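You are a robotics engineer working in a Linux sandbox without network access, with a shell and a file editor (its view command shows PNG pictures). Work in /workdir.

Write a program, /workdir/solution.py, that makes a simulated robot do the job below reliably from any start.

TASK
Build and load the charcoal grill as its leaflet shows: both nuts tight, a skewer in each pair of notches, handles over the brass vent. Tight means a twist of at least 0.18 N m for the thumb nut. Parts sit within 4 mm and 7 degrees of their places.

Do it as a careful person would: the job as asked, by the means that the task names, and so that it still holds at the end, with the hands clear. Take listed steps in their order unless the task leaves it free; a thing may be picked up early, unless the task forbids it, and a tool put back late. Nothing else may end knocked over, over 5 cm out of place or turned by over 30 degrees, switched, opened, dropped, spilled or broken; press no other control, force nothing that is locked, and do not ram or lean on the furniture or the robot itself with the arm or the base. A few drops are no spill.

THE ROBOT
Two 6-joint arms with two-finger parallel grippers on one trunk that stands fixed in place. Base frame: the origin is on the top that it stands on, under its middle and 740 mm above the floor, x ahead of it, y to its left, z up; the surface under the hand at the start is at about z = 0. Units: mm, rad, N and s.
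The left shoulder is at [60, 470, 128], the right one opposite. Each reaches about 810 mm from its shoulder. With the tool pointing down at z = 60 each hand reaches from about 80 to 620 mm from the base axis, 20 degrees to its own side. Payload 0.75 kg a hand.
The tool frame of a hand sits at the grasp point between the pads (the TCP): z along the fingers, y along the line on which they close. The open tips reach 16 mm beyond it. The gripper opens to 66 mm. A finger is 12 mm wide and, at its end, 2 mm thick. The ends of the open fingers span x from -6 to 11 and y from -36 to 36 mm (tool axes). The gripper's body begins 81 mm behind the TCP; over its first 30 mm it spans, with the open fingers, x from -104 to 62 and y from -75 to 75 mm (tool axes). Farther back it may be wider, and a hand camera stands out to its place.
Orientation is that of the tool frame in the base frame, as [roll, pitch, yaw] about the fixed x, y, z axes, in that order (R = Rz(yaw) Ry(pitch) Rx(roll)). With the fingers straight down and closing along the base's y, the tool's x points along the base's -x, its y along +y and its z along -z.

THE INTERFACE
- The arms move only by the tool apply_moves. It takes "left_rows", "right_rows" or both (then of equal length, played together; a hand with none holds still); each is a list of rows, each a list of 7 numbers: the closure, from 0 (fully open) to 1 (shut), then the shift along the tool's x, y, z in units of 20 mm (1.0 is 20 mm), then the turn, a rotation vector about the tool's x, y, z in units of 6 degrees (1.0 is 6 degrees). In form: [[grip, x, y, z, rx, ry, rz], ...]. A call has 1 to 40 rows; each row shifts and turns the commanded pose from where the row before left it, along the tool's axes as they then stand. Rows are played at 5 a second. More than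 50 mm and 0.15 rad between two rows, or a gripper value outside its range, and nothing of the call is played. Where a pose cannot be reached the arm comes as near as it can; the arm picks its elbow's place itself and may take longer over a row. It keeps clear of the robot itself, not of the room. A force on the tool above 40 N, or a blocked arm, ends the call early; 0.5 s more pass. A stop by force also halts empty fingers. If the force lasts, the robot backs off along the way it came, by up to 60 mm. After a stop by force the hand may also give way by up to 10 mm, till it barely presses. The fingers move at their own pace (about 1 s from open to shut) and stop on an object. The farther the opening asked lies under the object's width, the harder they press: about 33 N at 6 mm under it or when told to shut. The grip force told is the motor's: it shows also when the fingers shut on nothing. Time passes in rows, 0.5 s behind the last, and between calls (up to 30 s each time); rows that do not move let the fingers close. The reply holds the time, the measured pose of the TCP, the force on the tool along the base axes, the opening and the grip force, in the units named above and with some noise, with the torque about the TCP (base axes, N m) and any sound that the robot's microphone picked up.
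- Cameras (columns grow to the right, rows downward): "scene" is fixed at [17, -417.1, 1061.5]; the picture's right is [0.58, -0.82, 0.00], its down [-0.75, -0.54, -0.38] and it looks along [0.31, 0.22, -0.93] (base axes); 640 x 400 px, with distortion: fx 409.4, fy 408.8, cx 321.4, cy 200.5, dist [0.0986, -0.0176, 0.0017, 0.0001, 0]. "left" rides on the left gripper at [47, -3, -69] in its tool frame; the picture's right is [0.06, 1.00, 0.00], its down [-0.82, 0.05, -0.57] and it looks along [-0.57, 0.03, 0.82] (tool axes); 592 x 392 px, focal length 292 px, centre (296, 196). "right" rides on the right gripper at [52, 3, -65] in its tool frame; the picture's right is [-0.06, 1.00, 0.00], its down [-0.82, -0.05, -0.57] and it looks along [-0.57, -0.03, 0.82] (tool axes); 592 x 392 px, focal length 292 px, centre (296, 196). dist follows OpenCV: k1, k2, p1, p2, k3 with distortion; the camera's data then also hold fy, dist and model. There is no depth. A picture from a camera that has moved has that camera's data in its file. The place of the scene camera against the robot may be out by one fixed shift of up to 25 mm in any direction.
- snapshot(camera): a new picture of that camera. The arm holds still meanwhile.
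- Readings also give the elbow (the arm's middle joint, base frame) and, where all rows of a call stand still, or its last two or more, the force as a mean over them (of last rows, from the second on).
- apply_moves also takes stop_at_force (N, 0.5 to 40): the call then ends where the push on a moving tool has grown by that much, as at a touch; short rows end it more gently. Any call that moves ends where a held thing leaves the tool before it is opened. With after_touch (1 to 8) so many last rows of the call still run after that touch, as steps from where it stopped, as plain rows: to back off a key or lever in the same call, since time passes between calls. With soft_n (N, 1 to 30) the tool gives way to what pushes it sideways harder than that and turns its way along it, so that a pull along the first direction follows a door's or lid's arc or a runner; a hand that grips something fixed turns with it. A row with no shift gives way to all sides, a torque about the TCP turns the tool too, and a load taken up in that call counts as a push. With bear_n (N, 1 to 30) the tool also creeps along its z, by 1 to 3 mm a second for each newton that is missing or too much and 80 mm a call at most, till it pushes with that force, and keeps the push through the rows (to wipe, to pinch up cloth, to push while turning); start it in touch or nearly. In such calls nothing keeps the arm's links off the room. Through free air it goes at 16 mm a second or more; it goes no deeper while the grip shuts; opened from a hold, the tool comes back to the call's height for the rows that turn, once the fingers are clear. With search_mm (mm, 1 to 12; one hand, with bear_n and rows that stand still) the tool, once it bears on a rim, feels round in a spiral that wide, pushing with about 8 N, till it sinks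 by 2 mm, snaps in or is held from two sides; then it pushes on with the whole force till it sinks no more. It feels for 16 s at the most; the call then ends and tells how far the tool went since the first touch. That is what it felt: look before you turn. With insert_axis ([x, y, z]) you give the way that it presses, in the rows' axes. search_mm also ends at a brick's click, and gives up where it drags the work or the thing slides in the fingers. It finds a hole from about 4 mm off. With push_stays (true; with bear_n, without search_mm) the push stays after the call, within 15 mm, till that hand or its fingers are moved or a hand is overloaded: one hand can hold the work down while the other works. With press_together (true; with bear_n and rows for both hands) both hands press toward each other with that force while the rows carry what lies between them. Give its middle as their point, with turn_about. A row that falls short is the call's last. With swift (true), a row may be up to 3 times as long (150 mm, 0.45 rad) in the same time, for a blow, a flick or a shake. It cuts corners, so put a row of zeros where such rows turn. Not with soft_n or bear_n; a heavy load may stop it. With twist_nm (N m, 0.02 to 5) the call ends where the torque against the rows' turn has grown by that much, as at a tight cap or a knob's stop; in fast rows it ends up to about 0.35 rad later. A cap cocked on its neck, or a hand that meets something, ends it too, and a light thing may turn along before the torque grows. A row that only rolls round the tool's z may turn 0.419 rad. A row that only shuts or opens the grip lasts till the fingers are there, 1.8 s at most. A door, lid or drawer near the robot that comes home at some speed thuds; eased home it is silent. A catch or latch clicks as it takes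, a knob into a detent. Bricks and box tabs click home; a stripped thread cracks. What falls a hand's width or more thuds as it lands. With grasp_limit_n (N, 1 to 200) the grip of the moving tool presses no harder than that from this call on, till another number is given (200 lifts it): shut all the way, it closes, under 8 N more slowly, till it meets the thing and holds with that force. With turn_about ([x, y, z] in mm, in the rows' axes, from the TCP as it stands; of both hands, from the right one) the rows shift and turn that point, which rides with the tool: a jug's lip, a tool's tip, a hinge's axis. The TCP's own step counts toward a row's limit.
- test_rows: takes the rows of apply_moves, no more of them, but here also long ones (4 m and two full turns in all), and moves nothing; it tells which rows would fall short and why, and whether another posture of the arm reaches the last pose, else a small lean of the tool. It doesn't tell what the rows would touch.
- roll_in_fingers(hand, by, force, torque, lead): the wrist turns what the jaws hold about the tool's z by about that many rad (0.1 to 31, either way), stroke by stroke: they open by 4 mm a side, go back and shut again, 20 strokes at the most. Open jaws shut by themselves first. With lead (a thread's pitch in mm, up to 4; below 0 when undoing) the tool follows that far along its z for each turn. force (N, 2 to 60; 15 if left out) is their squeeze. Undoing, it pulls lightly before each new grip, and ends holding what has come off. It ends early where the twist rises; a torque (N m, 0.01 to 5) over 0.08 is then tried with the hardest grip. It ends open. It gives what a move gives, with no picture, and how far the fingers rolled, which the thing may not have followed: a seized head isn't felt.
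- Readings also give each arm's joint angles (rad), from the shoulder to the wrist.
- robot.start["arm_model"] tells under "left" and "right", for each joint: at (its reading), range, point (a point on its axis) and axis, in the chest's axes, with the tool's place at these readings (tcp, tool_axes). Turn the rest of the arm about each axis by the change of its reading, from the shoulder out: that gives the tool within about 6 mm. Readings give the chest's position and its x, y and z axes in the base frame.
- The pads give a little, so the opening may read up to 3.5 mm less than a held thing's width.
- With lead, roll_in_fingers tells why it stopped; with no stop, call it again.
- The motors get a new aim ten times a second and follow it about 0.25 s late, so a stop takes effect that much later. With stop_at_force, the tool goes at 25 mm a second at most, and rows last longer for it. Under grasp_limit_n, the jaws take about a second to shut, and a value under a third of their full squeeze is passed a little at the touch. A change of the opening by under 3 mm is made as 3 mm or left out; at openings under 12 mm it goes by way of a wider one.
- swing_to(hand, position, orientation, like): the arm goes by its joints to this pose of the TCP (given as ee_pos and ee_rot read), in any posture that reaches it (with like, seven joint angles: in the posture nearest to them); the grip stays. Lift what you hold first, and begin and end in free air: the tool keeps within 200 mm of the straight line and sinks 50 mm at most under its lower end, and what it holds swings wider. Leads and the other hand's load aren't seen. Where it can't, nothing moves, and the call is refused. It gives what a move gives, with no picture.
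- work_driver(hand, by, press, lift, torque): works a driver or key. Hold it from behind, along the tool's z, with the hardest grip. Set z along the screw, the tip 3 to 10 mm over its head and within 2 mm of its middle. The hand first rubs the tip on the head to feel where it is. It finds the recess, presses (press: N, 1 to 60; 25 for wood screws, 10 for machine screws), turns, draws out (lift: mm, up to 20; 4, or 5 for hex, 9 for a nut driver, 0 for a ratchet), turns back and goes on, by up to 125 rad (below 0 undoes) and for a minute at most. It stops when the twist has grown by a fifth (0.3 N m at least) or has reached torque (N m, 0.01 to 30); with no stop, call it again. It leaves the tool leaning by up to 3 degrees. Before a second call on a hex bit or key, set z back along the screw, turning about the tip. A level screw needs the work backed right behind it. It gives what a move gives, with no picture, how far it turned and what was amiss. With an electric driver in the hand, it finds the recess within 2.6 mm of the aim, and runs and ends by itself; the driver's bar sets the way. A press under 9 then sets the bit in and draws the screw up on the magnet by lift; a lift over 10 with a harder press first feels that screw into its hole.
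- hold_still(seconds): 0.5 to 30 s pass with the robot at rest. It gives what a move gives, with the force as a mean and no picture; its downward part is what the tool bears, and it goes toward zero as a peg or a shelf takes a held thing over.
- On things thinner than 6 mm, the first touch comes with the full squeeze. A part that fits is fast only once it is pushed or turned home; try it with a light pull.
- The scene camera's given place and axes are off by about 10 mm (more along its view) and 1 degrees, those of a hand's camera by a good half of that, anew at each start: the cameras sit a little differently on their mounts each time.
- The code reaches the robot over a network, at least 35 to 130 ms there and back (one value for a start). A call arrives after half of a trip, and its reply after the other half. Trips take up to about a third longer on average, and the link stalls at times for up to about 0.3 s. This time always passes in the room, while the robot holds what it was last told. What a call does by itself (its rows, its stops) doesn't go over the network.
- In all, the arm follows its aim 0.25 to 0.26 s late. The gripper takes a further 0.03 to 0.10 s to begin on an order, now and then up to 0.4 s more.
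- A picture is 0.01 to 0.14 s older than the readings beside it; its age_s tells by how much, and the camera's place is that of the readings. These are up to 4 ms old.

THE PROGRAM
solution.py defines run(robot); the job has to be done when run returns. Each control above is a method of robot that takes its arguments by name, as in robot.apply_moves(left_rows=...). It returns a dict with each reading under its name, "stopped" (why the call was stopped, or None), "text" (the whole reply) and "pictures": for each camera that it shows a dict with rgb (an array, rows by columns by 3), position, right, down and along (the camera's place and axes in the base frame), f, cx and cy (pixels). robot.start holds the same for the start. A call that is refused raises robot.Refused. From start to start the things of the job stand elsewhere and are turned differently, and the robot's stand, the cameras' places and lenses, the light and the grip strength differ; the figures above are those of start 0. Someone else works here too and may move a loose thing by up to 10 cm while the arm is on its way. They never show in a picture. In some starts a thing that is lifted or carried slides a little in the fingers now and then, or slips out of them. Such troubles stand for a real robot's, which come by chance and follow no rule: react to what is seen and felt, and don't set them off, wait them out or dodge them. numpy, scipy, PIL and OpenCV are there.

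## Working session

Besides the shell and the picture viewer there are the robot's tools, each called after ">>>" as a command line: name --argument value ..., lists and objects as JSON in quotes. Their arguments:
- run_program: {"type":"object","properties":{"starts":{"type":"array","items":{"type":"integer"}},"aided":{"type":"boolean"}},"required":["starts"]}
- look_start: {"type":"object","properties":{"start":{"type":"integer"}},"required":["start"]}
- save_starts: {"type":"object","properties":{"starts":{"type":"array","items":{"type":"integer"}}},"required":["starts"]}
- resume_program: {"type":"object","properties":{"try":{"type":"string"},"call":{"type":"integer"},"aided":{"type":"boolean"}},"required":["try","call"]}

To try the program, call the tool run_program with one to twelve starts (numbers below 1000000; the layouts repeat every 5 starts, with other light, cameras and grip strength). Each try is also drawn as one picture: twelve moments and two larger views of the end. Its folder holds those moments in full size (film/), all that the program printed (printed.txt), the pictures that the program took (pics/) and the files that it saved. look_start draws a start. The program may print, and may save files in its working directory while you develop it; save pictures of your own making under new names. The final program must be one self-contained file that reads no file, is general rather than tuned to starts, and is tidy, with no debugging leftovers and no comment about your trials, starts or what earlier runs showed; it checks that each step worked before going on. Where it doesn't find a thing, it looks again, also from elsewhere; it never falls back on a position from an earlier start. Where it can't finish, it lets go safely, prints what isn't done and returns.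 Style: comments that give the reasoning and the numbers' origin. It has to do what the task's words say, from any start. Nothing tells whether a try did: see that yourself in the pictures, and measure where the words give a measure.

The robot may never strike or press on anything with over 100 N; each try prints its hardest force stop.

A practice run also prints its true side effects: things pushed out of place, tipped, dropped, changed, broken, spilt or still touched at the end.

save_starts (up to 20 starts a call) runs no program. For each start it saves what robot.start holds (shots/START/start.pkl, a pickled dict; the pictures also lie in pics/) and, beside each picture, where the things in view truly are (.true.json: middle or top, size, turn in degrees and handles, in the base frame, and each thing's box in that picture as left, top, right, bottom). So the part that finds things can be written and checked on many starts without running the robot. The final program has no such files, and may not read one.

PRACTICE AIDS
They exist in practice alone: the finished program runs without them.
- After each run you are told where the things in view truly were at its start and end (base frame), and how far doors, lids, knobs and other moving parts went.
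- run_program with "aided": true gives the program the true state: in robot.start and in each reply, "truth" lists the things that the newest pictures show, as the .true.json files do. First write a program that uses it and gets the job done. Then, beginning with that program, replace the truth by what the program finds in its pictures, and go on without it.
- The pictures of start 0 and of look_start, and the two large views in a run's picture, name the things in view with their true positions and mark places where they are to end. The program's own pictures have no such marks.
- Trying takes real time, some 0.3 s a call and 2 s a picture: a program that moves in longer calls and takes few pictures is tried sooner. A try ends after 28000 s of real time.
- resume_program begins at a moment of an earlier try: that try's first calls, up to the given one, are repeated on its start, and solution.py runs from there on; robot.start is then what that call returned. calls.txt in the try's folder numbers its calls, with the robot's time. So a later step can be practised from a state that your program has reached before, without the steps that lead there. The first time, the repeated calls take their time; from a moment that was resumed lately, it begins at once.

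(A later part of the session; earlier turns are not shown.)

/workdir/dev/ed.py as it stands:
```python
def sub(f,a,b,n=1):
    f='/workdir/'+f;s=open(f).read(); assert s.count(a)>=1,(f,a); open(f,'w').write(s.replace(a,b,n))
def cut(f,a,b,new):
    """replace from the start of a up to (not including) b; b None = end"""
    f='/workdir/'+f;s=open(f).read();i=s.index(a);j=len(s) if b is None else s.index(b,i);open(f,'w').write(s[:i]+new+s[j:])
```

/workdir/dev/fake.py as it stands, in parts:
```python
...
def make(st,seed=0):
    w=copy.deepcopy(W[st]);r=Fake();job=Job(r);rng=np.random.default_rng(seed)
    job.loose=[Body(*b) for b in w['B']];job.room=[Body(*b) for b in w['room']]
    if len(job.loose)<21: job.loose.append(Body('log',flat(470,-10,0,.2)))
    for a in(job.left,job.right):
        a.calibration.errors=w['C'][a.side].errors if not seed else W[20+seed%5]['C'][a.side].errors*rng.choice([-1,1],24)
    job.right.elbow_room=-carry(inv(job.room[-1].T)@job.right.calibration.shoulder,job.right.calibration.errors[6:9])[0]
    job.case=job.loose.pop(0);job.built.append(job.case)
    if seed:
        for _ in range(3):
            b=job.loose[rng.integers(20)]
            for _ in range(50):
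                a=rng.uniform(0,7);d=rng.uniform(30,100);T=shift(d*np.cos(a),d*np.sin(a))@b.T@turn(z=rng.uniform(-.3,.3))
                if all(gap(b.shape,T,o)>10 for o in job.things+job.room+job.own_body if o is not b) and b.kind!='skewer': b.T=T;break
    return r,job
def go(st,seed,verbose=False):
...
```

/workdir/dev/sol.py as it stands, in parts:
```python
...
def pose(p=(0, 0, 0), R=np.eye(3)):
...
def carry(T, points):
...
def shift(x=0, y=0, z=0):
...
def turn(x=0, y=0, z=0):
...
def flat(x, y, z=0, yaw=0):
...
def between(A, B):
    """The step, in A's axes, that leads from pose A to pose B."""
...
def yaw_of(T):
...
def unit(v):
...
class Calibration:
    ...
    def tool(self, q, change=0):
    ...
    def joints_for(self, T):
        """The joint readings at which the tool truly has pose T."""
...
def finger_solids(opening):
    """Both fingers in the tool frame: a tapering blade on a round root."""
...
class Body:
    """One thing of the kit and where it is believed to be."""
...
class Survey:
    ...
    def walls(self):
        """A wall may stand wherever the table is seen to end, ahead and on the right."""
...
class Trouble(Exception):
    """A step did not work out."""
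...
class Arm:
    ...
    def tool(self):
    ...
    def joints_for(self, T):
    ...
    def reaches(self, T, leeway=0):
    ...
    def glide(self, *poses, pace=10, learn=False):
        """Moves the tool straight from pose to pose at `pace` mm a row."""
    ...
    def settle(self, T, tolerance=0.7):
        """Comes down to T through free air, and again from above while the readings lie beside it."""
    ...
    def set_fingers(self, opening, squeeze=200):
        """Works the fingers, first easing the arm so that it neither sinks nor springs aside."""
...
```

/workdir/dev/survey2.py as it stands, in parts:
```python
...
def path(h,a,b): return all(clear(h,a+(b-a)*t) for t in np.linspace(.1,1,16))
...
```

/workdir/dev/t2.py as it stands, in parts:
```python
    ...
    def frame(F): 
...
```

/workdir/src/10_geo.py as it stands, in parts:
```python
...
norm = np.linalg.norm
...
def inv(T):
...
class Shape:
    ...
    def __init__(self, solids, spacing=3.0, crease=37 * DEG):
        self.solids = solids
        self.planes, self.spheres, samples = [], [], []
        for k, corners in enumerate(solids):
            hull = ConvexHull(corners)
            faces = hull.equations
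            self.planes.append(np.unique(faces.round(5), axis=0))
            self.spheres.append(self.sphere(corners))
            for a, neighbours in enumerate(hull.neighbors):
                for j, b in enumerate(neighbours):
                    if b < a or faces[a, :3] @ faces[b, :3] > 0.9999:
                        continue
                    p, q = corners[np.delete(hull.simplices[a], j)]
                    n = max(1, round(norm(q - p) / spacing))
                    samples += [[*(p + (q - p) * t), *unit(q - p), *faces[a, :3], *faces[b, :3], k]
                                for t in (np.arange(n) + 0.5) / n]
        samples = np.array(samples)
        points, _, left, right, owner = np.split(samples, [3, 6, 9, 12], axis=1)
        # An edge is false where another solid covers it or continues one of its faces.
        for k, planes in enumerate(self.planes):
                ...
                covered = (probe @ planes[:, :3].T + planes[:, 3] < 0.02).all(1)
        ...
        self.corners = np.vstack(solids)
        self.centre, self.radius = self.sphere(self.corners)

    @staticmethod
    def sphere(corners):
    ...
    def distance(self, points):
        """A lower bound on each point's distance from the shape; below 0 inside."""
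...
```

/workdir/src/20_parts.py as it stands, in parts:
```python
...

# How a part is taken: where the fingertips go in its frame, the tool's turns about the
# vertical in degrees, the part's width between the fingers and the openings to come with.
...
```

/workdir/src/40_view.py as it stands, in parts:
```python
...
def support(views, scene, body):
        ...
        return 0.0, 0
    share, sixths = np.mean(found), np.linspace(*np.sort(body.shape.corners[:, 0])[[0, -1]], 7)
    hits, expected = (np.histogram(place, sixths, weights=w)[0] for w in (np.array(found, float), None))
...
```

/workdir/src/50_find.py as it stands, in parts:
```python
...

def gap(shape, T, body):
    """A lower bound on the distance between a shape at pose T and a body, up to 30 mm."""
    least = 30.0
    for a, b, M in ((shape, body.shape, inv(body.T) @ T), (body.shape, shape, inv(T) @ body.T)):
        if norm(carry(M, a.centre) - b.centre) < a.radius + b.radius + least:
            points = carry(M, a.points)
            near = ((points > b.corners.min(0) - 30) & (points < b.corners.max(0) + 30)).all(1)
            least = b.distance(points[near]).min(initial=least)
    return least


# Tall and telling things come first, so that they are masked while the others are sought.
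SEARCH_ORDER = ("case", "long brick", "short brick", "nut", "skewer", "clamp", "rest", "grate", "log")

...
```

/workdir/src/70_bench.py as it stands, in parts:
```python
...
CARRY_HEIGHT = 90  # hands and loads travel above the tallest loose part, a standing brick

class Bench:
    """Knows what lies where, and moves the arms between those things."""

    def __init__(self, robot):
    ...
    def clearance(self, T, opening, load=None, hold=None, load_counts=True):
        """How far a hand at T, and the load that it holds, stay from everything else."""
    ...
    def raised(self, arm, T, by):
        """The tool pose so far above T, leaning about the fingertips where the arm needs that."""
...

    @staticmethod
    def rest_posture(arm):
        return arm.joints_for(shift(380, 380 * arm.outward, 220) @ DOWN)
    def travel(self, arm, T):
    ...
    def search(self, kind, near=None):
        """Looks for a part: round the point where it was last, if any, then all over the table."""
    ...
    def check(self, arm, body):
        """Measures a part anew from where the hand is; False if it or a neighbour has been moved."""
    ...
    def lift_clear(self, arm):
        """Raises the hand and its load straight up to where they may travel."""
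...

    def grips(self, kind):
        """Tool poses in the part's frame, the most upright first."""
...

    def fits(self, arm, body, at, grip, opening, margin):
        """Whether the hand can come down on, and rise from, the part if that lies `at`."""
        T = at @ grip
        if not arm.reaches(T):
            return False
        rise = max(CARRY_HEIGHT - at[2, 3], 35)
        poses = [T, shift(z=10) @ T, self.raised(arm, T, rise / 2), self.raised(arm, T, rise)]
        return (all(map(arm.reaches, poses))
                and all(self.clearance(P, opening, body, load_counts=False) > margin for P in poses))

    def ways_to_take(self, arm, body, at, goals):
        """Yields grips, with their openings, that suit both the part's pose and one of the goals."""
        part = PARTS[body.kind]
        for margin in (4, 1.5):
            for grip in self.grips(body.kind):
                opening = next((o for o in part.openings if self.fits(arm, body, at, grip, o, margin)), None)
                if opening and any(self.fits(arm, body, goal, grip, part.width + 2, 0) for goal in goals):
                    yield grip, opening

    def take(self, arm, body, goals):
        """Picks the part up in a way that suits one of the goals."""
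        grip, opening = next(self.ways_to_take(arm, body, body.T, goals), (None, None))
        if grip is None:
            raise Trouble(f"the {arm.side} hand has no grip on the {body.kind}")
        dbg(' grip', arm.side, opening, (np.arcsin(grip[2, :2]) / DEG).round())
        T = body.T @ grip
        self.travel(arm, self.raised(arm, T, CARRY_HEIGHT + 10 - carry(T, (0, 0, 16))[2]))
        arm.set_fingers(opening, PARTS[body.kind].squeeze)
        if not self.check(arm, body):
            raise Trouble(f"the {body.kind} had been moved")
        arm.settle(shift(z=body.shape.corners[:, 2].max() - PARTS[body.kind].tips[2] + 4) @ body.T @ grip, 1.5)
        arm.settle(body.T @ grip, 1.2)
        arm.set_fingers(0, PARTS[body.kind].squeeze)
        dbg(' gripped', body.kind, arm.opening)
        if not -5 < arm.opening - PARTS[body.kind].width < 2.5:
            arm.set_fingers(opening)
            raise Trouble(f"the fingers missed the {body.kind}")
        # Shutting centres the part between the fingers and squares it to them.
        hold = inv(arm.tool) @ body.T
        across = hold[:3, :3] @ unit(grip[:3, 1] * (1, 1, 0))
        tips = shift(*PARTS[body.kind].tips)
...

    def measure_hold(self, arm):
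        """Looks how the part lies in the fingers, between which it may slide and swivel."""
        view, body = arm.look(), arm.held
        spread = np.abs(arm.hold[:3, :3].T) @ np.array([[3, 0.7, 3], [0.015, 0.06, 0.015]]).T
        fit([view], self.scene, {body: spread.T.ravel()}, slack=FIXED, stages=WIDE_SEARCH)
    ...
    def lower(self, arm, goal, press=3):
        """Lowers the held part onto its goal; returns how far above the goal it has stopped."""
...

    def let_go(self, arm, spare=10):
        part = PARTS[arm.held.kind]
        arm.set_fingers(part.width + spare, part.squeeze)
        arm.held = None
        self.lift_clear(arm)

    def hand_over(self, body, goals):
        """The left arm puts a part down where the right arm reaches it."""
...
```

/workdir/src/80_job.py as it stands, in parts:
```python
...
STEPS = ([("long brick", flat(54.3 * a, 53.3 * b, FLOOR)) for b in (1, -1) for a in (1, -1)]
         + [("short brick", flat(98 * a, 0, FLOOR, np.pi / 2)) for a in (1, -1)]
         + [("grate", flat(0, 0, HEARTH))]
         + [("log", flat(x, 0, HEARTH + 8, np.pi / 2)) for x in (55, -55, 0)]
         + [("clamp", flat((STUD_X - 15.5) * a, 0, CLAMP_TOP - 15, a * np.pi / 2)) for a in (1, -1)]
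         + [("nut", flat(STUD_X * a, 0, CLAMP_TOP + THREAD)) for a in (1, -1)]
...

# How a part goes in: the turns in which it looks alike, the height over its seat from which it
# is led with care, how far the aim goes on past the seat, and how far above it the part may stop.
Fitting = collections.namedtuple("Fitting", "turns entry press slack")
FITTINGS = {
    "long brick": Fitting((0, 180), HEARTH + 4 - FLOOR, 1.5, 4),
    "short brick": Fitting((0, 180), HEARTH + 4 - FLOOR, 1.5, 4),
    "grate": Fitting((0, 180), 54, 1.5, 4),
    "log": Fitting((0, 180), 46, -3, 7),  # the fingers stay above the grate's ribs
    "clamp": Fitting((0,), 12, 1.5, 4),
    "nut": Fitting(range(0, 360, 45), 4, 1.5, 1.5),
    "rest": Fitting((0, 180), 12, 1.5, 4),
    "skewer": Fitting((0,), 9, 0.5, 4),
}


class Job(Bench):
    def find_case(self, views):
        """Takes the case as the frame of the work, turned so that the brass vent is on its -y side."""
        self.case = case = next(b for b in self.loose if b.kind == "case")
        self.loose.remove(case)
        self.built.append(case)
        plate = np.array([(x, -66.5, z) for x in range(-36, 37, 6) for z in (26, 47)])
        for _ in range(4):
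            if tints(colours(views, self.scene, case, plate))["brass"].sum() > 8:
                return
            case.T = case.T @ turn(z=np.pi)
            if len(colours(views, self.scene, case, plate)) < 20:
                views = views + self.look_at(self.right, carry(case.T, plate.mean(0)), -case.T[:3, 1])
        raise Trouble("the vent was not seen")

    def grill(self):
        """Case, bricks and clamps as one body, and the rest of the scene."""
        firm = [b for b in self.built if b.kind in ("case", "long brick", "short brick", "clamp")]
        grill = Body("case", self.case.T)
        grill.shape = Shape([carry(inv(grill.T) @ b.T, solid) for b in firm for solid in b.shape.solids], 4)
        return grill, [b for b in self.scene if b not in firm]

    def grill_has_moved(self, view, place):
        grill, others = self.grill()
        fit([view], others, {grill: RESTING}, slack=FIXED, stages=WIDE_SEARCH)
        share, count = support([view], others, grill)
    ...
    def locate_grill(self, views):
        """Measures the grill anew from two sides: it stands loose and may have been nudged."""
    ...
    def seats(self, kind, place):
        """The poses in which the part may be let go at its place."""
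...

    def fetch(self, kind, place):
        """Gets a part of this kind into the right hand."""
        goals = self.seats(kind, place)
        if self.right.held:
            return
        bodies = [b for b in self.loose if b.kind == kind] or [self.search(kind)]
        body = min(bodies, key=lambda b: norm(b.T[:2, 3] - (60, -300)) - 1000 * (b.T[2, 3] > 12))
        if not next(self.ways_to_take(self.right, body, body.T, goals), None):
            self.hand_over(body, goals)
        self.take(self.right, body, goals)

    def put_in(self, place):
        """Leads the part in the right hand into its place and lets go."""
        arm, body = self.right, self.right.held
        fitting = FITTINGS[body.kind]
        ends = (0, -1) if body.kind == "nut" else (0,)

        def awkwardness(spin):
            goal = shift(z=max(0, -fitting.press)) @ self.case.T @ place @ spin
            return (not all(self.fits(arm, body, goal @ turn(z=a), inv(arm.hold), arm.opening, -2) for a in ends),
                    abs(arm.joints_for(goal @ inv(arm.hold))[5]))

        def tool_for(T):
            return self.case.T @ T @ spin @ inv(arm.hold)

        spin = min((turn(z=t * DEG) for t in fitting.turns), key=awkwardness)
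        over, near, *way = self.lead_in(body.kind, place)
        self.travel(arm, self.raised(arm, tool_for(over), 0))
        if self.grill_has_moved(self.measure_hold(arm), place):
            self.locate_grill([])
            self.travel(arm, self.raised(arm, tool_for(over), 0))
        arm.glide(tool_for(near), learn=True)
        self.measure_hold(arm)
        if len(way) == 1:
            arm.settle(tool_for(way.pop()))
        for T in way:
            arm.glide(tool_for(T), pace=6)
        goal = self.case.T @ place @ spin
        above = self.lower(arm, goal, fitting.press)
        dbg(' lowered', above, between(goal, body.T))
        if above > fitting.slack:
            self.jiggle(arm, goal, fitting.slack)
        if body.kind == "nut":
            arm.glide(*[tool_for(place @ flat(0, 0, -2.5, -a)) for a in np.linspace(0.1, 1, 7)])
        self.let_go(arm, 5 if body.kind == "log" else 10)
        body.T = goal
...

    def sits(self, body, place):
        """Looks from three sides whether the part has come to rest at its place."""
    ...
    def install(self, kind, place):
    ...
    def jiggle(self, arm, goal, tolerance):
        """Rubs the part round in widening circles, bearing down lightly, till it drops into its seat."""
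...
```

View /workdir/v/a.png

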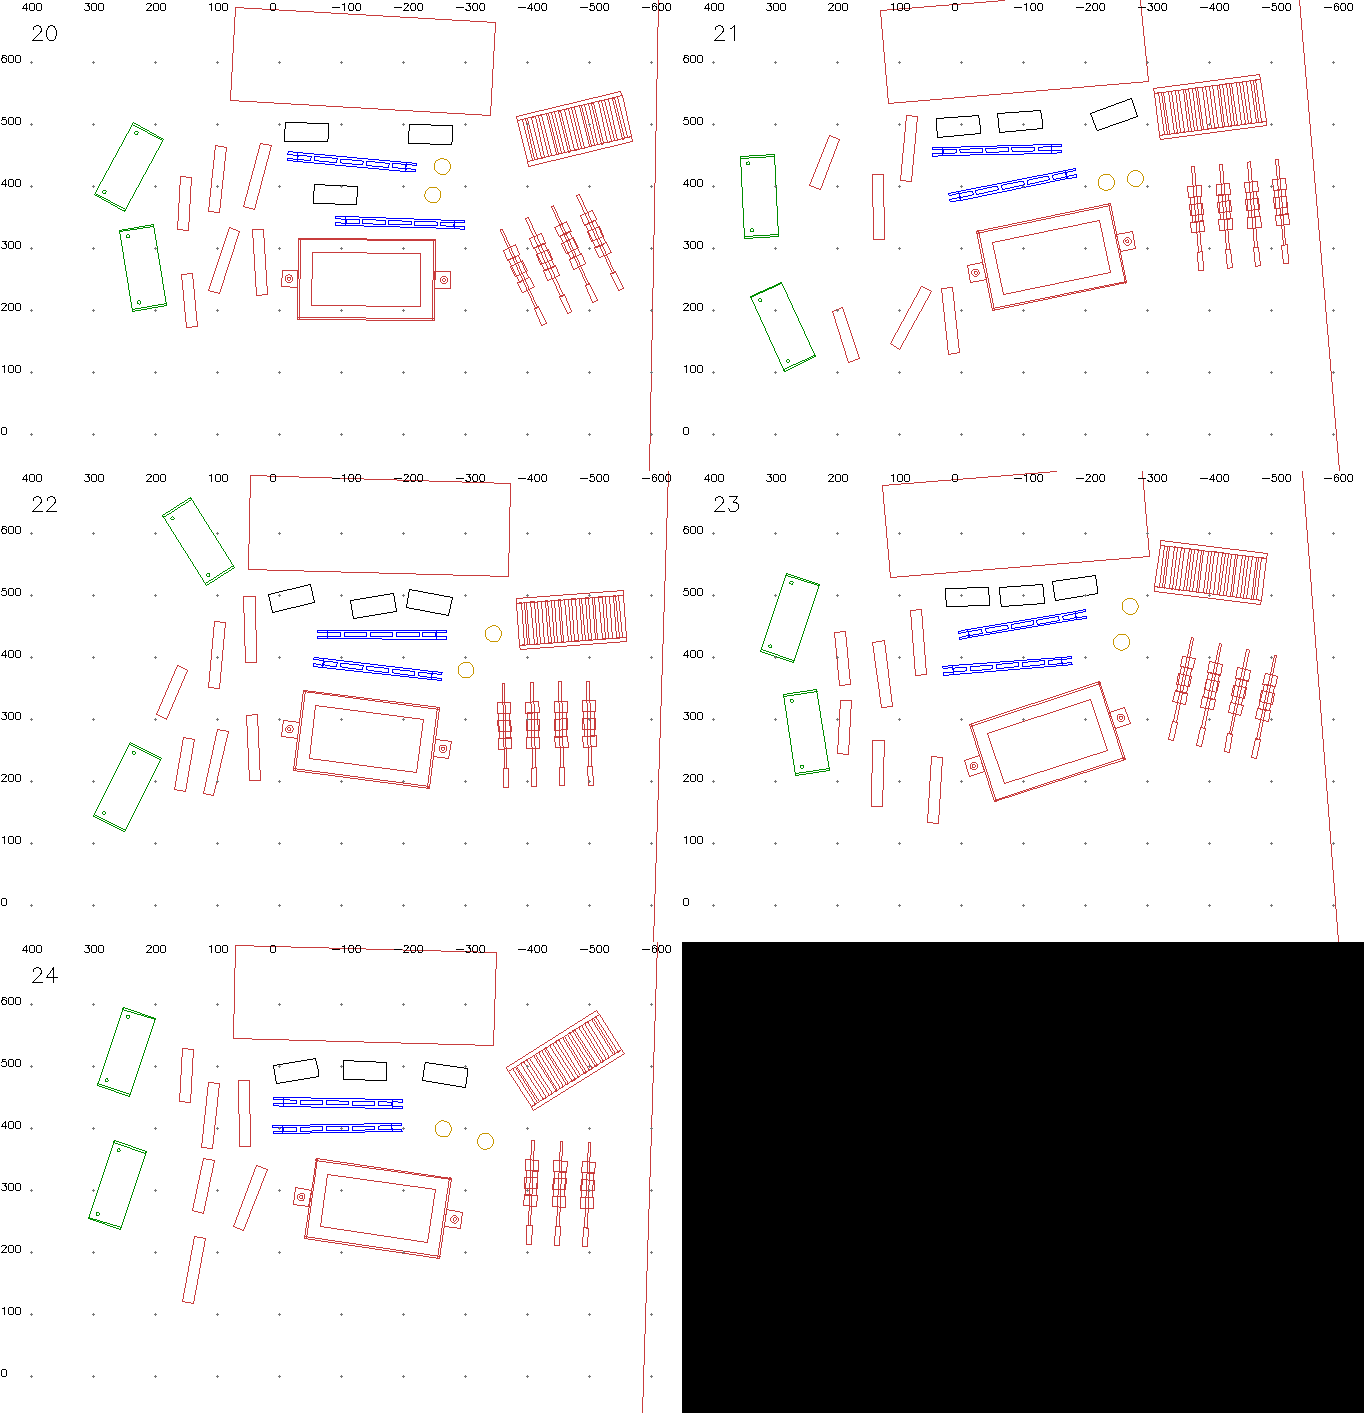

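```bash
cd /workdir && python - <<'EOF'
import sys; sys.path.insert(0,'dev')
from ed import *
cut('src/20_parts.py','# How a part is taken',None,'''# How a part is taken: where the fingertips go in its frame, the tool's turns about the vertical
# in degrees, the part's width between the fingers, the openings to come with, and, for a tight
# spot, how far the grip may slide along the part (mm) and lean across it (degrees).
Part = collections.namedtuple("Part", "mass tips turns width openings slide lean squeeze", defaults=[200])
PARTS = {
    "long brick": Part(0.15, (0, 0, 54), (0, 180), 18, (44, 30), 30, 6),
    "short brick": Part(0.12, (0, 0, 54), (0, 180), 18, (44, 30), 24, 6),
    "grate": Part(0.15, (0, 0, 10), (90, 270), 38.5, (52,), 20, 6),
    "log": Part(0.03, (0, 0, 8), (0, 180), 30, (50, 40), 20, 12),
    "clamp": Part(0.08, (0, 0, 4), (0, 180), 55, (66,), 40, 6),
    "nut": Part(0.03, (0, 0, 3), range(0, 360, 30), 25.6, (46, 34), 0, 0),
    "rest": Part(0.08, (0, 0, 2.5), (0, 180), 14, (34, 22), 76, 24),
    "skewer": Part(0.03, (-80, 0, 5), (0,), 8, (22,), 0, 24, 10),  # the full squeeze can break its handle
}
''')
f='src/70_bench.py'
sub(f,'''

class Bench:''','''
Grip = collections.namedtuple("Grip", "awkwardness T opening")
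EASY, FAIR = 1, 3  # the awkwardness of a nearly upright grip, and of any that is fit to build with


@functools.lru_cache(maxsize=None)
def grips(kind):
    """Tool poses in the part's frame with their openings, the least awkward first."""
    part, found = PARTS[kind], []
    for yaw, pitch, lean, slide, opening in itertools.product(
            part.turns, (0, 7, -7, 15, -15, 25, -25, 35, -35, 48, -48), range(-part.lean, part.lean + 1, 3),
            {part.slide * k / 2 for k in range(-2, 3)}, part.openings):
        T = (flat(*part.tips, yaw * DEG) @ shift(x=slide) @ DOWN
             @ turn(y=pitch * DEG) @ turn(x=lean * DEG) @ shift(-2, 0, -16))
        lowest = carry(T, np.vstack(finger_solids(opening)))[:, 2].min()
        # Only a skewer shows in the fingers how far a leaning grip has rolled it.
        makeshift = bool(slide or lean) and kind != "skewer"
        found.append(Grip(abs(pitch) / 15 + abs(lean) / 9 + abs(slide) / 50 + FAIR * makeshift,
                          shift(z=max(0, 2 - lowest)) @ T, opening))
    return sorted(found, key=lambda grip: (grip.awkwardness, -grip.opening))


class Bench:''')
cut(f,'    def grips(self','    def fits(','')
cut(f,'    def fits(','    def measure_hold','''    def fits(self, arm, body, at, grip, opening, margin):
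        """Whether the hand can come down on, and rise from, the part if that lies `at`."""
        T, rise = at @ grip, max(CARRY_HEIGHT - at[2, 3], 35)
        poses = itertools.chain([T, shift(z=10) @ T], (self.raised(arm, T, by) for by in (rise / 2, rise)))
        return all(arm.reaches(P) and self.clearance(P, opening, body, load_counts=False) > margin for P in poses)

    def ways_to_take(self, arm, body, at, limit=np.inf):
        """Yields the grips that the arm has on the part, those with more room round the hand first."""
        for group, margin in itertools.product((False, True), (4, 1.5)):
            for grip in grips(body.kind):
                if (group == (grip.awkwardness > FAIR) and grip.awkwardness <= limit
                        and self.fits(arm, body, at, grip.T, grip.opening, margin)):
                    yield grip

    def grip_for(self, body, at, goals, limit=FAIR):
        """A grip with which the right hand can bring the part from `at` to one of the goals, or None."""
        for grip in self.ways_to_take(self.right, body, at, limit):
            if any(self.fits(self.right, body, goal, grip.T, PARTS[body.kind].width + 2, 0) for goal in goals):
                return grip
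        return None

    def take(self, arm, body, grip):
        """Picks the part up, after a last look at it from just above."""
        part = PARTS[body.kind]
        dbg(' grip', arm.side, grip.opening, (np.arcsin(grip.T[2, :2]) / DEG).round(), carry(grip.T, (2, 0, 16)).round())
        T = body.T @ grip.T
        self.travel(arm, self.raised(arm, T, max(35, CARRY_HEIGHT + 10 - carry(T, (0, 0, 16))[2])))
        arm.set_fingers(grip.opening, part.squeeze)
        if not self.check(arm, body):
            raise Trouble(f"the {body.kind} had been moved")
        arm.settle(shift(z=body.shape.corners[:, 2].max() - part.tips[2] + 4) @ body.T @ grip.T, 1.5)
        arm.settle(body.T @ grip.T, 1.2)
        arm.set_fingers(0, part.squeeze)
        dbg(' gripped', body.kind, arm.opening)
        if not -5 < arm.opening - part.width < 3.5:
            arm.set_fingers(grip.opening)
            raise Trouble(f"the fingers missed the {body.kind}")
        # Shutting centres the part between the fingers and squares it to them.
        tips = shift(*carry(grip.T, (2, 0, 11)))
        hold = inv(arm.tool) @ body.T @ tips
        across = hold[:3, :3] @ unit(grip.T[:3, 1] * (1, 1, 0.5))
        hold = pose(hold[:3, 3] * (1, 0, 1), turn(*np.cross(across, (0, 1, 0)))[:3, :3] @ hold[:3, :3]) @ inv(tips)
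        arm.held, arm.hold = body, hold
        self.lift_clear(arm)
        self.measure_hold(arm)

''')
cut(f,'    def hand_over(',None,'''    def free_spots(self, body):
        """Yields poses for the part on the open table between the arms, the handiest first."""
        points = sorted(itertools.product(range(120, 400, 20), range(-60, 141, 20)),
                        key=lambda p: np.hypot(p[0] - 60, 470 + abs(p[1])) + 0.5 * max(0, 200 - p[0]))
        for (x, y), yaw, flip in itertools.product(points, (0, 30, -30, 60, -60, 90), (0, 1)):
            spot = flat(x, y, 0, yaw * DEG + np.pi * (flip + (body.T[0, 0] < 0)))
            if all(gap(body.shape, spot, b) > 20 for b in self.scene + self.own_body if b is not body):
                yield spot

    def plan_regrip(self, body, goals):
        """An arm, a grip and a spot for bringing the part to where the right hand has a fair grip on it."""
        ways = sorted(((arm, grip) for arm in (self.left, self.right)
                       for grip in itertools.islice(self.ways_to_take(arm, body, body.T), 4)),
                      key=lambda way: way[1].awkwardness)
        spots = list(self.free_spots(body)) if ways else []
        for limit, (arm, grip), spot in itertools.product((EASY, FAIR), ways, spots):
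            if (self.fits(arm, body, spot, grip.T, PARTS[body.kind].width + 10, 8)
                    and self.grip_for(body, spot, goals, limit)):
                return arm, grip, spot
        return None

    def put_down(self, arm, spot):
        body = arm.held
        dbg(' spot', spot[:2, 3], round(yaw_of(spot) / DEG))
        self.travel(arm, self.raised(arm, spot @ inv(arm.hold), CARRY_HEIGHT))
        self.measure_hold(arm)
        T = spot @ inv(arm.hold)
        arm.glide(self.raised(arm, T, CARRY_HEIGHT / 2), shift(z=6) @ T, pace=15, learn=True)
        self.lower(arm, spot, 2)
        self.let_go(arm)
        body.T = flat(*body.T[:2, 3], 0, yaw_of(body.T))
''')
sub(f,'''[0.015, 0.06, 0.015]]).T''','''[0.1 if body.kind == "skewer" else 0.015, 0.06, 0.015]]).T''')
f='src/80_job.py'
cut(f,'    def fetch(','    def put_in','''    def fetch(self, kind, place):
        """Gets a part of this kind into the right hand, if need be by way of a better spot."""
        goals = self.seats(kind, place)
        bodies = [b for b in self.loose if b.kind == kind] or [self.search(kind)]
        for body in sorted(bodies, key=lambda b: norm(b.T[:2, 3] - (60, -300)) - 1000 * (b.T[2, 3] > 12)):
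            for _ in range(3):
                grip = self.grip_for(body, body.T, goals)
                if grip:
                    return self.take(self.right, body, grip)
                plan = self.plan_regrip(body, goals)
                if not plan:
                    break
                arm, grip, spot = plan
                self.take(arm, body, grip)
                self.put_down(arm, spot)
        raise Trouble(f"no hand gets a grip on the {kind}")

''')
sub('dev/fake.py',"job.loose.append(Body('log',flat(470,-10,0,.2)))","job.loose.append(Body('skewer',shift(y=-47)@min((b.T for b in job.loose if b.kind=='skewer'),key=lambda T:T[1,3])))")
EOF
(time python dev/fake.py "[20,21,22]" "[0]" v > dev/o1.txt 2>&1 &  time python dev/fake.py "[23,24]" "[0]" v > dev/o2.txt 2>&1; wait); cat dev/o1.txt dev/o2.txt | sed -e 's/array//g' -e 's/  */ /g' -e 's/[][().,]/ /g' -e 's/  */ /g' | cut -c1-150
```

```text
Still running in the background as job /tmp/bash_jobs.1000/5389845851f4 (pid 4621).
```

```bash
cd /workdir && kill -INT $(pgrep -f "fake.py .2"| tail -2); sleep 2; kill -- -$(cat /tmp/bash_jobs.1000/5389845851f4/pid); cat dev/o1.txt dev/o2.txt | sed -e 's/array//g' -e 's/  */ /g' -e 's/[][().,]/ /g' -e 's/  */ /g' | cut -c1-150
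```

```text
23 0 0 long brick cpu 0 7 s 42 'right' 44 -0 0 0 0 54 
23 0 1 long brick cpu 2 1 s 66 'left' 44 -0 0 0 0 54 160 0 30 'right' 44 -0 0 0 0 54 
23 0 2 long brick cpu 0 7 s 38 'right' 44 -35 0 0 0 54 
23 0 3 long brick cpu 2 3 s 67 'left' 44 -0 0 0 0 54 160 0 30 'right' 44 -0 0 0 0 54 
Traceback most recent call last :
 File "/workdir/dev/fake py" line 57 in <module>
 for st in eval sys argv 1 : go st seed len sys argv >3 
 ~~^^^^^^^^^^^^^^^^^^^^^^^^^
 File "/workdir/dev/fake py" line 46 in go
 try: job install kind place ;e=''
 ~~~~~~~~~~~^^^^^^^^^^^^
 File "/workdir/dev/sol py" line 1387 in install
 self fetch kind place 
 ~~~~~~~~~~^^^^^^^^^^^^^
 File "/workdir/dev/sol py" line 1329 in fetch
 plan = self plan_regrip body goals 
 File "/workdir/dev/sol py" line 1214 in plan_regrip
 and self grip_for body spot goals limit :
 ~~~~~~~~~~~~~^^^^^^^^^^^^^^^^^^^^^^^^^^
 File "/workdir/dev/sol py" line 1141 in grip_for
 if any self fits self right body goal grip T PARTS body kind width + 2 0 for goal in goals :
 ~~~^^^^^^^^^^^^^^^^^^^^^^^^^^^^^^^^^^^^^^^^^^^^^^^^^^^^^^^^^^^^^^^^^^^^^^^^^^^^^^^^^^^^^^^^^^^^
 File "/workdir/dev/sol py" line 1141 in <genexpr>
 if any self fits self right body goal grip T PARTS body kind width + 2 0 for goal in goals :
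 ~~~~~~~~~^^^^^^^^^^^^^^^^^^^^^^^^^^^^^^^^^^^^^^^^^^^^^^^^^^^^^^^^^^^^^^^
 File "/workdir/dev/sol py" line 1128 in fits
 return all arm reaches P and self clearance P opening body load_counts=False > margin for P in poses 
 File "/workdir/dev/sol py" line 1128 in <genexpr>
 return all arm reaches P and self clearance P opening body load_counts=False > margin for P in poses 
 ~~~~~~~~~~~~~~^^^^^^^^^^^^^^^^^^^^^^^^^^^^^^^^^^^^^
 File "/workdir/dev/sol py" line 960 in clearance
 return min gap shape at body for shape at in movers for body in others 
 File "/workdir/dev/sol py" line 960 in <genexpr>
 return min gap shape at body for shape at in movers for body in others 
 ~~~^^^^^^^^^^^^^^^^^
 File "/workdir/dev/sol py" line 714 in gap
 near = points > b corners min 0 - 30 & points < b corners max 0 + 30 all 1 
 ~~~~~~~~~~~~~^^^
 def _amin a axis=None out=None keepdims=False 
 
KeyboardInterrupt
```

```bash
cd /workdir && python - <<'EOF'
import sys; sys.path.insert(0,'dev')
from ed import *
sub('src/10_geo.py','''        self.centre, self.radius = self.sphere(self.corners)
''','''        self.low, self.high = self.corners.min(0), self.corners.max(0)
        self.centre, self.radius = self.sphere(self.corners)
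''')
cut('src/50_find.py','def gap(','# Tall and','''def gap(shape, T, body):
    """A lower bound on the distance between a shape at pose T and a body, up to 30 mm."""
    least, M = 30.0, inv(body.T) @ T
    centre = carry(M, shape.centre)
    if norm(centre - centre.clip(body.shape.low, body.shape.high)) < shape.radius + least:
        for points, other in ((carry(M, shape.points), body.shape), (carry(inv(M), body.shape.points), shape)):
            near = points[((points > other.low - least) & (points < other.high + least)).all(1)]
            if len(near):
                least = min(least, other.distance(near).min())
    return least


''')
sub('src/50_find.py','other.low - least) & (points < other.high + least)','other.low - 30) & (points < other.high + 30)')
sub('src/40_view.py',"np.linspace(*np.sort(body.shape.corners[:, 0])[[0, -1]], 7)","np.linspace(body.shape.low[0], body.shape.high[0], 7)")
f='src/70_bench.py'
sub(f,"body.shape.corners[:, 2].max() - part","body.shape.high[2] - part")
sub(f,'EASY, FAIR = 1, 3  # the awkwardness of a nearly upright grip, and of any that is fit to build with','FAIR = 3  # the greatest awkwardness of a grip that is fit to build with')
cut(f,'    def ways_to_take','    def take(','''    def ways_to_take(self, arm, body, at, options, margins=(4, 1.5)):
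        """Yields those of the grips that the arm has on the part: fair ones first, and roomy ones."""
        for makeshift, margin, grip in itertools.product((False, True), margins, options):
            if makeshift == (grip.awkwardness > FAIR) and self.fits(arm, body, at, grip.T, grip.opening, margin):
                yield grip

    def grips_for(self, body, goals):
        """The best grips with which the right hand can bring the part to one of the goals."""
        found = []
        for grip in grips(body.kind):
            if grip.awkwardness > min([FAIR] + [best.awkwardness + 1.7 for best in found[:1]]):
                break
            if any(self.fits(self.right, body, goal, grip.T, PARTS[body.kind].width + 2, 0) for goal in goals):
                found.append(grip)
        return found

''')
cut(f,'    def plan_regrip','    def put_down','''    def plan_regrip(self, body, wanted):
        """An arm, a grip and a spot for bringing the part to where the right hand has a wanted grip on it."""
        ways = sorted(((arm, grip) for arm in (self.left, self.right)
                       for grip in itertools.islice(self.ways_to_take(arm, body, body.T, grips(body.kind)), 3)),
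                      key=lambda way: way[1].awkwardness)
        for allowance, (arm, grip) in itertools.product((0.5, FAIR), ways):
            options = [g for g in wanted if g.awkwardness <= wanted[0].awkwardness + allowance]
            for spot in itertools.islice(self.free_spots(body), 300):
                if (self.fits(arm, body, spot, grip.T, PARTS[body.kind].width + 10, 8)
                        and next(self.ways_to_take(self.right, body, spot, options, [8]), None)):
                    return arm, grip, spot
        return None

''')
f='src/80_job.py'
cut(f,'        goals = self.seats(kind, place)','                if not plan','''        bodies = [b for b in self.loose if b.kind == kind] or [self.search(kind)]
        bodies.sort(key=lambda b: norm(b.T[:2, 3] - (60, -300)) - 1000 * (b.T[2, 3] > 12))
        wanted = self.grips_for(bodies[0], self.seats(kind, place))
        for body in bodies:
            for _ in range(3):
                grip = next(self.ways_to_take(self.right, body, body.T, wanted), None)
                if grip:
                    return self.take(self.right, body, grip)
                plan = self.plan_regrip(body, wanted)
''')
EOF
cat > dev/fk.sh <<'EOF'
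#!/bin/bash
# fk.sh layoutsA layoutsB seeds [v]
cd /workdir
timeout ${T:-500} python -u dev/fake.py "$1" "$3" $4 > dev/o1.txt 2>&1 &
timeout ${T:-500} python -u dev/fake.py "$2" "$3" $4 > dev/o2.txt 2>&1; wait
cat dev/o1.txt dev/o2.txt | sed -e 's/array//g' -e "s/[][(),']/ /g" -e 's/\. / /g' -e 's/-0 /0 /g' -e 's/  */ /g' | cut -c1-170
EOF
chmod +x dev/fk.sh; time T=400 dev/fk.sh "[20,21,22]" "[23,24]" "[0]" v
```

```text
20 0 0 long brick cpu 0.7 s 43 right 44 0 0 0 0 54 
20 0 1 long brick cpu 1.1 s 73 left 44 0 0 0 0 54 160 0 180 right 44 0 0 0 0 54 
20 0 2 long brick cpu 1.0 s 81 left 44 0 0 0 0 54 160 0 180 right 44 0 0 0 0 54 
20 0 3 long brick cpu 1.4 s 75 left 44 0 0 0 0 54 160 0 180 right 44 0 0 0 0 54 
20 0 4 short brick cpu 1.0 s 45 left 44 0 0 0 0 54 160 0 30 right 44 -25 0 0 0 54 Trouble "the right arm can t reach there" 241 -210 107 
20 0 5 short brick cpu 1.5 s 77 left 44 0 0 0 0 54 160 0 -150 right 44 25 0 0 0 54 
20 0 6 grate cpu 0.6 s 39 right 52 0 0 0 0 10 
20 0 7 log cpu 0.8 s 42 right 40 0 0 0 0 8 
20 0 8 log cpu 0.6 s 39 right 50 0 0 0 0 8 
20 0 9 log cpu 0.6 s 44 right 50 15 0 0 0 8 
20 0 10 clamp cpu 1.3 s 66 left 66 0 0 0 0 4 160 40 60 right 66 0 0 0 0 4 
20 0 11 clamp cpu 1.3 s 64 left 66 0 0 0 0 4 160 40 60 right 66 0 0 0 0 4 
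20 0 12 nut cpu 1.9 s 37 right 46 0 0 0 0 3 
20 0 13 nut cpu 1.6 s 40 right 46 0 0 0 0 3 
20 0 14 rest cpu 17.6 s 60 right 22 -15 17 -76 0 7 200 80 -30 right 34 0 0 0 0 2 
20 0 15 rest cpu 0.7 s 34 right 34 0 0 0 0 2 
20 0 16 skewer cpu 1.0 s 38 right 22 15 3 -80 0 5 
20 0 17 skewer cpu 1.1 s 40 right 22 7 0 -80 0 5 
20 0 18 skewer cpu 1.9 s 35 right 22 0 0 -80 0 5 
20 0 19 skewer cpu 0.9 s 37 right 22 7 -9 -80 0 5 
21 0 0 long brick cpu 0.5 s 42 right 44 0 0 0 0 54 
21 0 1 long brick cpu 0.5 s 41 right 44 0 0 0 0 54 
21 0 2 long brick cpu 1.3 s 67 left 44 0 0 0 0 54 200 0 30 right 44 0 0 0 0 54 
21 0 3 long brick cpu 1.4 s 75 left 44 0 0 0 0 54 200 0 -150 right 44 0 0 0 0 54 
21 0 4 short brick cpu 1.2 s 70 left 44 0 0 0 0 54 200 0 30 right 44 -25 0 0 0 54 
21 0 5 short brick cpu 1.5 s 77 left 44 0 0 0 0 54 200 0 -150 right 44 25 0 0 0 54 
21 0 6 grate cpu 0.6 s 44 right 52 0 0 0 0 10 
21 0 7 log cpu 0.6 s 44 right 50 0 0 0 0 8 
21 0 8 log cpu 0.6 s 43 right 50 0 0 0 0 8 
21 0 9 log cpu 1.1 s 83 left 40 25 0 0 0 8 160 0 120 right 50 0 0 0 0 8 
21 0 10 clamp cpu 1.1 s 73 left 66 0 0 0 0 4 120 0 -120 right 66 0 0 0 0 4 
21 0 11 clamp cpu 1.2 s 72 left 66 0 0 0 0 4 120 0 -120 right 66 0 0 0 0 4 
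21 0 12 nut cpu 1.8 s 49 right 46 -7 0 0 0 3 
21 0 13 nut cpu 1.8 s 40 right 46 -7 0 0 0 3 
21 0 14 rest cpu 0.7 s 35 right 22 0 0 0 0 2 
21 0 15 rest cpu 0.8 s 35 right 34 0 0 0 0 2 
21 0 16 skewer cpu 0.9 s 38 right 22 0 0 -80 0 5 
21 0 17 skewer cpu 0.8 s 36 right 22 0 0 -80 0 5 
21 0 18 skewer cpu 1.1 s 36 right 22 0 0 -80 0 5 
21 0 19 skewer cpu 0.8 s 36 right 22 0 -12 -80 0 5 
22 0 0 long brick cpu 0.5 s 41 right 44 0 0 0 0 54 
22 0 1 long brick cpu 0.8 s 77 left 44 0 0 0 0 54 180 0 -150 right 44 0 0 0 0 54 
22 0 2 long brick cpu 0.8 s 69 left 44 0 0 0 0 54 180 0 30 right 44 0 0 0 0 54 
22 0 3 long brick cpu 1.1 s 74 left 44 0 0 0 0 54 180 0 -150 right 44 0 0 0 0 54 
22 0 4 short brick cpu 1.6 s 84 left 44 0 0 0 0 54 180 0 -150 right 44 25 0 0 0 54 
22 0 5 short brick cpu 1.5 s 80 left 44 0 0 0 0 54 180 0 -150 right 44 25 0 0 0 54 
22 0 6 grate cpu 0.5 s 44 right 52 0 0 0 0 10 
22 0 7 log cpu 0.6 s 38 right 50 0 0 0 0 8 
22 0 8 log cpu 0.6 s 40 right 50 0 0 0 0 8 
22 0 9 log cpu 1.2 s 90 left 50 25 0 0 0 8 140 0 -120 right 50 0 0 0 0 8 
22 0 10 clamp cpu 1.1 s 74 left 66 0 0 0 0 4 120 0 -120 right 66 0 0 0 0 4 
22 0 11 clamp cpu 1.4 s 72 left 66 15 6 0 0 6 120 0 -120 right 66 0 0 0 0 4 
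22 0 12 nut cpu 1.7 s 41 right 46 0 0 0 0 3 
22 0 13 nut cpu 1.6 s 38 right 46 0 0 0 0 3 
22 0 14 rest cpu 6.6 s 59 right 22 0 9 0 0 4 120 0 120 right 34 0 0 0 0 2 
22 0 15 rest cpu 0.7 s 33 right 34 0 0 0 0 2 
22 0 16 skewer cpu 0.9 s 34 right 22 7 0 -80 0 5 
22 0 17 skewer cpu 1.0 s 39 right 22 0 3 -80 0 5 
22 0 18 skewer cpu 1.0 s 37 right 22 7 0 -80 0 5 
22 0 19 skewer cpu 2.4 s 34 right 22 0 3 -80 0 5 
23 0 0 long brick cpu 0.6 s 42 right 44 0 0 0 0 54 
23 0 1 long brick cpu 1.0 s 66 left 44 0 0 0 0 54 160 0 30 right 44 0 0 0 0 54 
23 0 2 long brick cpu 0.8 s 66 left 44 0 0 0 0 54 160 0 30 right 44 0 0 0 0 54 
23 0 3 long brick cpu 1.0 s 68 left 44 0 0 0 0 54 160 0 30 right 44 0 0 0 0 54 
23 0 4 short brick cpu 1.5 s 79 left 44 0 0 0 0 54 160 0 -150 right 44 25 0 0 0 54 
23 0 5 short brick cpu 1.4 s 67 left 44 0 0 0 0 54 160 0 30 right 44 -25 0 0 0 54 
23 0 6 grate cpu 0.6 s 44 right 52 0 0 0 0 10 
23 0 7 log cpu 0.7 s 39 right 50 0 0 0 0 8 
23 0 8 log cpu 0.6 s 39 right 50 0 0 0 0 8 
23 0 9 log cpu 1.0 s 83 left 50 25 0 0 0 8 140 0 120 right 50 0 0 0 0 8 
23 0 10 clamp cpu 1.4 s 67 left 66 0 0 0 0 4 140 40 30 right 66 0 0 0 0 4 
23 0 11 clamp cpu 1.4 s 68 left 66 0 0 0 0 4 140 40 30 right 66 0 0 0 0 4 
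23 0 12 nut cpu 1.7 s 43 right 46 0 0 0 0 3 
23 0 13 nut cpu 1.6 s 41 right 46 0 0 0 0 3 
23 0 14 rest cpu 0.9 s 32 right 34 0 0 0 0 2 
23 0 15 rest cpu 0.7 s 33 right 34 0 0 0 0 2 
23 0 16 skewer cpu 0.9 s 37 right 22 0 3 -80 0 5 
23 0 17 skewer cpu 0.9 s 34 right 22 0 0 -80 0 5 
23 0 18 skewer cpu 1.0 s 37 right 22 0 0 -80 0 5 
23 0 19 skewer cpu 1.2 s 35 right 22 0 0 -80 0 5 
24 0 0 long brick cpu 0.5 s 46 right 44 0 0 0 0 54 
24 0 1 long brick cpu 1.3 s 77 left 44 0 0 0 0 54 200 0 180 right 44 0 0 0 0 54 
24 0 2 long brick cpu 0.7 s 66 left 44 0 0 0 0 54 200 0 0 right 44 0 0 0 0 54 
24 0 3 long brick cpu 1.4 s 74 left 44 0 0 0 0 54 200 0 180 right 44 0 0 0 0 54 
24 0 4 short brick cpu 1.4 s 79 left 44 0 0 0 0 54 200 0 180 right 44 -25 0 0 0 54 
24 0 5 short brick cpu 1.5 s 74 left 44 0 0 0 0 54 200 0 180 right 44 -25 0 0 0 54 
24 0 6 grate cpu 0.5 s 41 right 52 0 0 0 0 10 
24 0 7 log cpu 0.6 s 42 right 50 0 0 0 0 8 
24 0 8 log cpu 0.6 s 38 right 50 0 0 0 0 8 
24 0 9 log cpu 1.0 s 72 left 50 25 0 0 0 8 180 0 90 right 50 0 0 0 0 8 
24 0 10 clamp cpu 1.0 s 67 left 66 0 0 0 0 4 160 0 -90 right 66 0 0 0 0 4 
24 0 11 clamp cpu 1.2 s 70 left 66 0 0 0 0 4 160 0 -90 right 66 0 0 0 0 4 
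24 0 12 nut cpu 1.4 s 23 right 46 -7 0 0 0 3 Trouble "the right arm can t reach there" 252 -284 134 
24 0 13 nut cpu 1.6 s 35 right 46 0 0 0 0 3 
24 0 14 rest cpu 2.2 s 62 right 22 0 3 -38 0 3 140 0 -120 right 34 0 0 0 0 2 
24 0 15 rest cpu 0.8 s 34 right 34 0 0 0 0 2 
24 0 16 skewer cpu 0.9 s 35 right 22 15 0 -80 0 5 
24 0 17 skewer cpu 1.1 s 41 right 22 0 3 -80 0 5 
24 0 18 skewer cpu 2.7 s 17 right 22 0 0 -80 0 5 Trouble the right arm finds no free way 308 -498 89 
24 0 19 skewer cpu 2.2 s 29 right 22 0 -15 -80 0 5 
real	1m27.288s
user	2m12.554s
sys	0m0.406s
```

```bash
cd /workdir && python - <<'EOF'
import sys; sys.path.insert(0,'dev')
from ed import *
f='src/70_bench.py'
sub(f,'makeshift = bool(slide or lean) and kind != "skewer"','makeshift = abs(slide) > 40 or (lean != 0 and kind != "skewer")')
sub(f,'abs(slide) / 50','abs(slide) / 25')
cut(f,'    def grips_for','    def take(','')
sub(f,'''    def let_go(self, arm, spare=10):
        part = PARTS[arm.held.kind]
        arm.set_fingers(part.width + spare, part.squeeze)
''','''    def let_go(self, arm, opening):
        arm.set_fingers(opening, PARTS[arm.held.kind].squeeze)
''')
sub(f,'self.let_go(arm)','self.let_go(arm, PARTS[body.kind].width + 10)')
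f='src/80_job.py'
cut(f,'# How a part goes in','class Job','''# How a part goes in: the turns in which it looks alike, the height over its seat from which it
# is led with care, how far the aim goes on past the seat, how far above the seat the part may
# stop, and the opening that lets it go.
Fitting = collections.namedtuple("Fitting", "turns entry press slack opening")
FITTINGS = {
    "long brick": Fitting((0, 180), HEARTH + 4 - FLOOR, 1.5, 4, 28),
    "short brick": Fitting((0, 180), HEARTH + 4 - FLOOR, 1.5, 4, 28),
    "grate": Fitting((0, 180), 54, 1.5, 4, 48),
    "log": Fitting((0, 180), 46, -3, 7, 35),  # let go a little early, with the fingers above the ribs
    "clamp": Fitting((0,), 12, 1.5, 4, 65),
    "nut": Fitting(range(0, 360, 30), 4, 1.5, 1.5, 36),
    "rest": Fitting((0, 180), 12, 1.5, 4, 24),
    "skewer": Fitting((0,), 9, 0.5, 4, 18),
}

Track = collections.namedtuple("Track", "over near lead_in seat finish")


def tracks(kind, place):
    """For each way round that the part may lie, its poses on the way in, in the case's frame."""
    a, b = np.sign(place[:2, 3])
    found = []
    for angle in FITTINGS[kind].turns:
        seat = place @ turn(z=angle * DEG)
        entry = shift(z=FITTINGS[kind].entry) @ seat
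        if kind == "long brick":
            # It comes down over the hearth and goes sideways to the wall, past its neighbour.
            near, rise = shift(-4 * a, -22 * b) @ entry, 60
            lead_in = [shift(x * a, y * b) @ entry for x, y in ((2.5, -22), (2.5, -8), (0.5, 1))]
        elif kind == "short brick":
            # It comes down askew; turning square then pushes the long bricks out to the walls.
            near, rise = shift(x=-40 * a) @ entry @ turn(z=40 * DEG), 60
            lead_in = [shift(x=-40 * a) @ entry, entry]
        else:
            near, rise, lead_in = shift(z=8) @ entry, 17, [shift(z=2.5) @ entry]
        # A nut is turned by a sixth of a turn, bearing down, so that it bites before it is let go.
        finish = [seat @ flat(0, 0, -2.5, -by) for by in np.linspace(0.1, 1, 7) if kind == "nut"]
        found.append(Track(shift(z=rise) @ near, near, lead_in, seat, finish))
    return found


''')
cut(f,'    @staticmethod\n    def lead_in','    def fetch(','''    def room_to_build(self, body, track, grip):
        """The right arm's least leeway on the track with this grip; far below 0 if the hand would touch something."""
        arm, fitting = self.right, FITTINGS[body.kind]
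        poses = [track.near, *track.lead_in, shift(z=max(0, -fitting.press)) @ track.seat]
        leeway = min(arm.leeway(arm.joints_for(self.case.T @ T @ grip)) for T in poses + track.finish[::3])
        free = leeway > -8 and self.fits(arm, body, self.case.T @ poses[-1], grip, fitting.opening - 4, -1)
        return leeway if free else leeway - 100

    def grips_for(self, body, place):
        """The best grips with which the right hand can build the part in."""
        found, ways_in = [], tracks(body.kind, place)
        for grip in grips(body.kind):
            if grip.awkwardness > min([FAIR] + [best.awkwardness + 1.7 for best in found[:1]]):
                break
            if any(self.room_to_build(body, track, grip.T) > 2 for track in ways_in):
                found.append(grip)
        return found

''')
sub(f,'self.grips_for(bodies[0], self.seats(kind, place))','self.grips_for(bodies[0], place)')
cut(f,'    def put_in','    def sits','''    def put_in(self, place):
        """Leads the part in the right hand into its place and lets go."""
        arm, body = self.right, self.right.held
        fitting = FITTINGS[body.kind]

        def tool_for(T):
            return self.case.T @ T @ inv(arm.hold)

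        track = max(tracks(body.kind, place), key=lambda t: (min(8, self.room_to_build(body, t, inv(arm.hold))),
                                                             -abs(arm.joints_for(tool_for(t.seat))[5])))
        self.travel(arm, self.raised(arm, tool_for(track.over), 0))
        if self.grill_has_moved(self.measure_hold(arm), place):
            self.locate_grill([])
            self.travel(arm, self.raised(arm, tool_for(track.over), 0))
        arm.glide(tool_for(track.near), learn=True)
        self.measure_hold(arm)
        for T in track.lead_in:
            if "brick" in body.kind:
                arm.glide(tool_for(T), pace=6)
            else:
                arm.settle(tool_for(T))
        goal = self.case.T @ track.seat
        dbg(' led in', between(goal, body.T))
        above = self.lower(arm, goal, fitting.press)
        dbg(' lowered', above, between(goal, body.T))
        if above > fitting.slack:
            self.jiggle(arm, goal, fitting.slack)
        if track.finish:
            arm.glide(*map(tool_for, track.finish))
        self.let_go(arm, fitting.opening)
        body.T = goal
        return body

''')
EOF
cat > dev/t.py <<'EOF'
from fake import *
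Job.tighten=lambda s,arm,b:setattr(b,"T",shift(z=-6)@b.T)
r,job=make(24)
for k,(kind,place) in enumerate(STEPS[:18]):
    b=max((b for b in job.loose if b.kind==kind),key=lambda b:b.T[1,3]);job.loose.remove(b);job.built.append(b);b.T=job.case.T@place
r.kind='skewer'
old=Job.route
def route(s,arm,goal,tries=60):
    o=old(s,arm,goal,tries)
    if o is None:
        for q in np.linspace(arm.q,goal,12):
            T=arm.calibration.tool(q);print(q,T[:3,3],round(s.clearance(T,arm.opening,arm.held,arm.hold)),round(s.lowest(arm,T)),round(arm.leeway(q)))
    return o
Job.route=route
print(job.right.elbow_room)
job.install(*STEPS[18])
EOF
cd dev; python t.py 2>&1 | head -20
```

```text
119.25271134116414
[-0.1  -0.56  2.49 -0.07  1.21 -0.13] [ 229.84 -495.03  110.3 ] 27 90 17
[ 0.01 -0.52  2.44 -0.07  1.21 -0.  ] [ 245.29 -475.09  117.39] 23 97 7
[ 0.13 -0.47  2.38 -0.07  1.22  0.12] [ 258.39 -451.81  123.89] 30 103 -6
[ 0.25 -0.43  2.33 -0.07  1.23  0.25] [ 268.54 -425.46  129.8 ] 30 109 -15
[ 0.37 -0.38  2.28 -0.07  1.24  0.38] [ 275.16 -396.44  135.11] 30 115 -20
[ 0.49 -0.34  2.22 -0.07  1.25  0.51] [ 277.75 -365.24  139.82] 30 119 -22
[ 0.6  -0.29  2.17 -0.07  1.26  0.64] [ 275.86 -332.42  143.92] 26 123 -21
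[ 0.72 -0.24  2.11 -0.07  1.27  0.76] [ 269.13 -298.64  147.42] 11 127 -16
[ 0.84 -0.2   2.06 -0.07  1.28  0.89] [ 257.29 -264.63  150.3 ] 12 130 -8
[ 0.96 -0.15  2.01 -0.07  1.29  1.02] [ 240.2  -231.15  152.57] 15 132 3
[ 1.08 -0.11  1.95 -0.07  1.29  1.15] [ 217.83 -199.    154.24] 16 134 16
[ 1.19 -0.06  1.9  -0.07  1.3   1.27] [ 190.26 -169.01  155.3 ] 17 135 31
Traceback (most recent call last):
  File "/workdir/dev/t.py", line 16, in <module>
    job.install(*STEPS[18])
    ~~~~~~~~~~~^^^^^^^^^^^^
  File "/workdir/dev/sol.py", line 1400, in install
    body = self.put_in(place)
  File "/workdir/dev/sol.py", line 1363, in put_in
```

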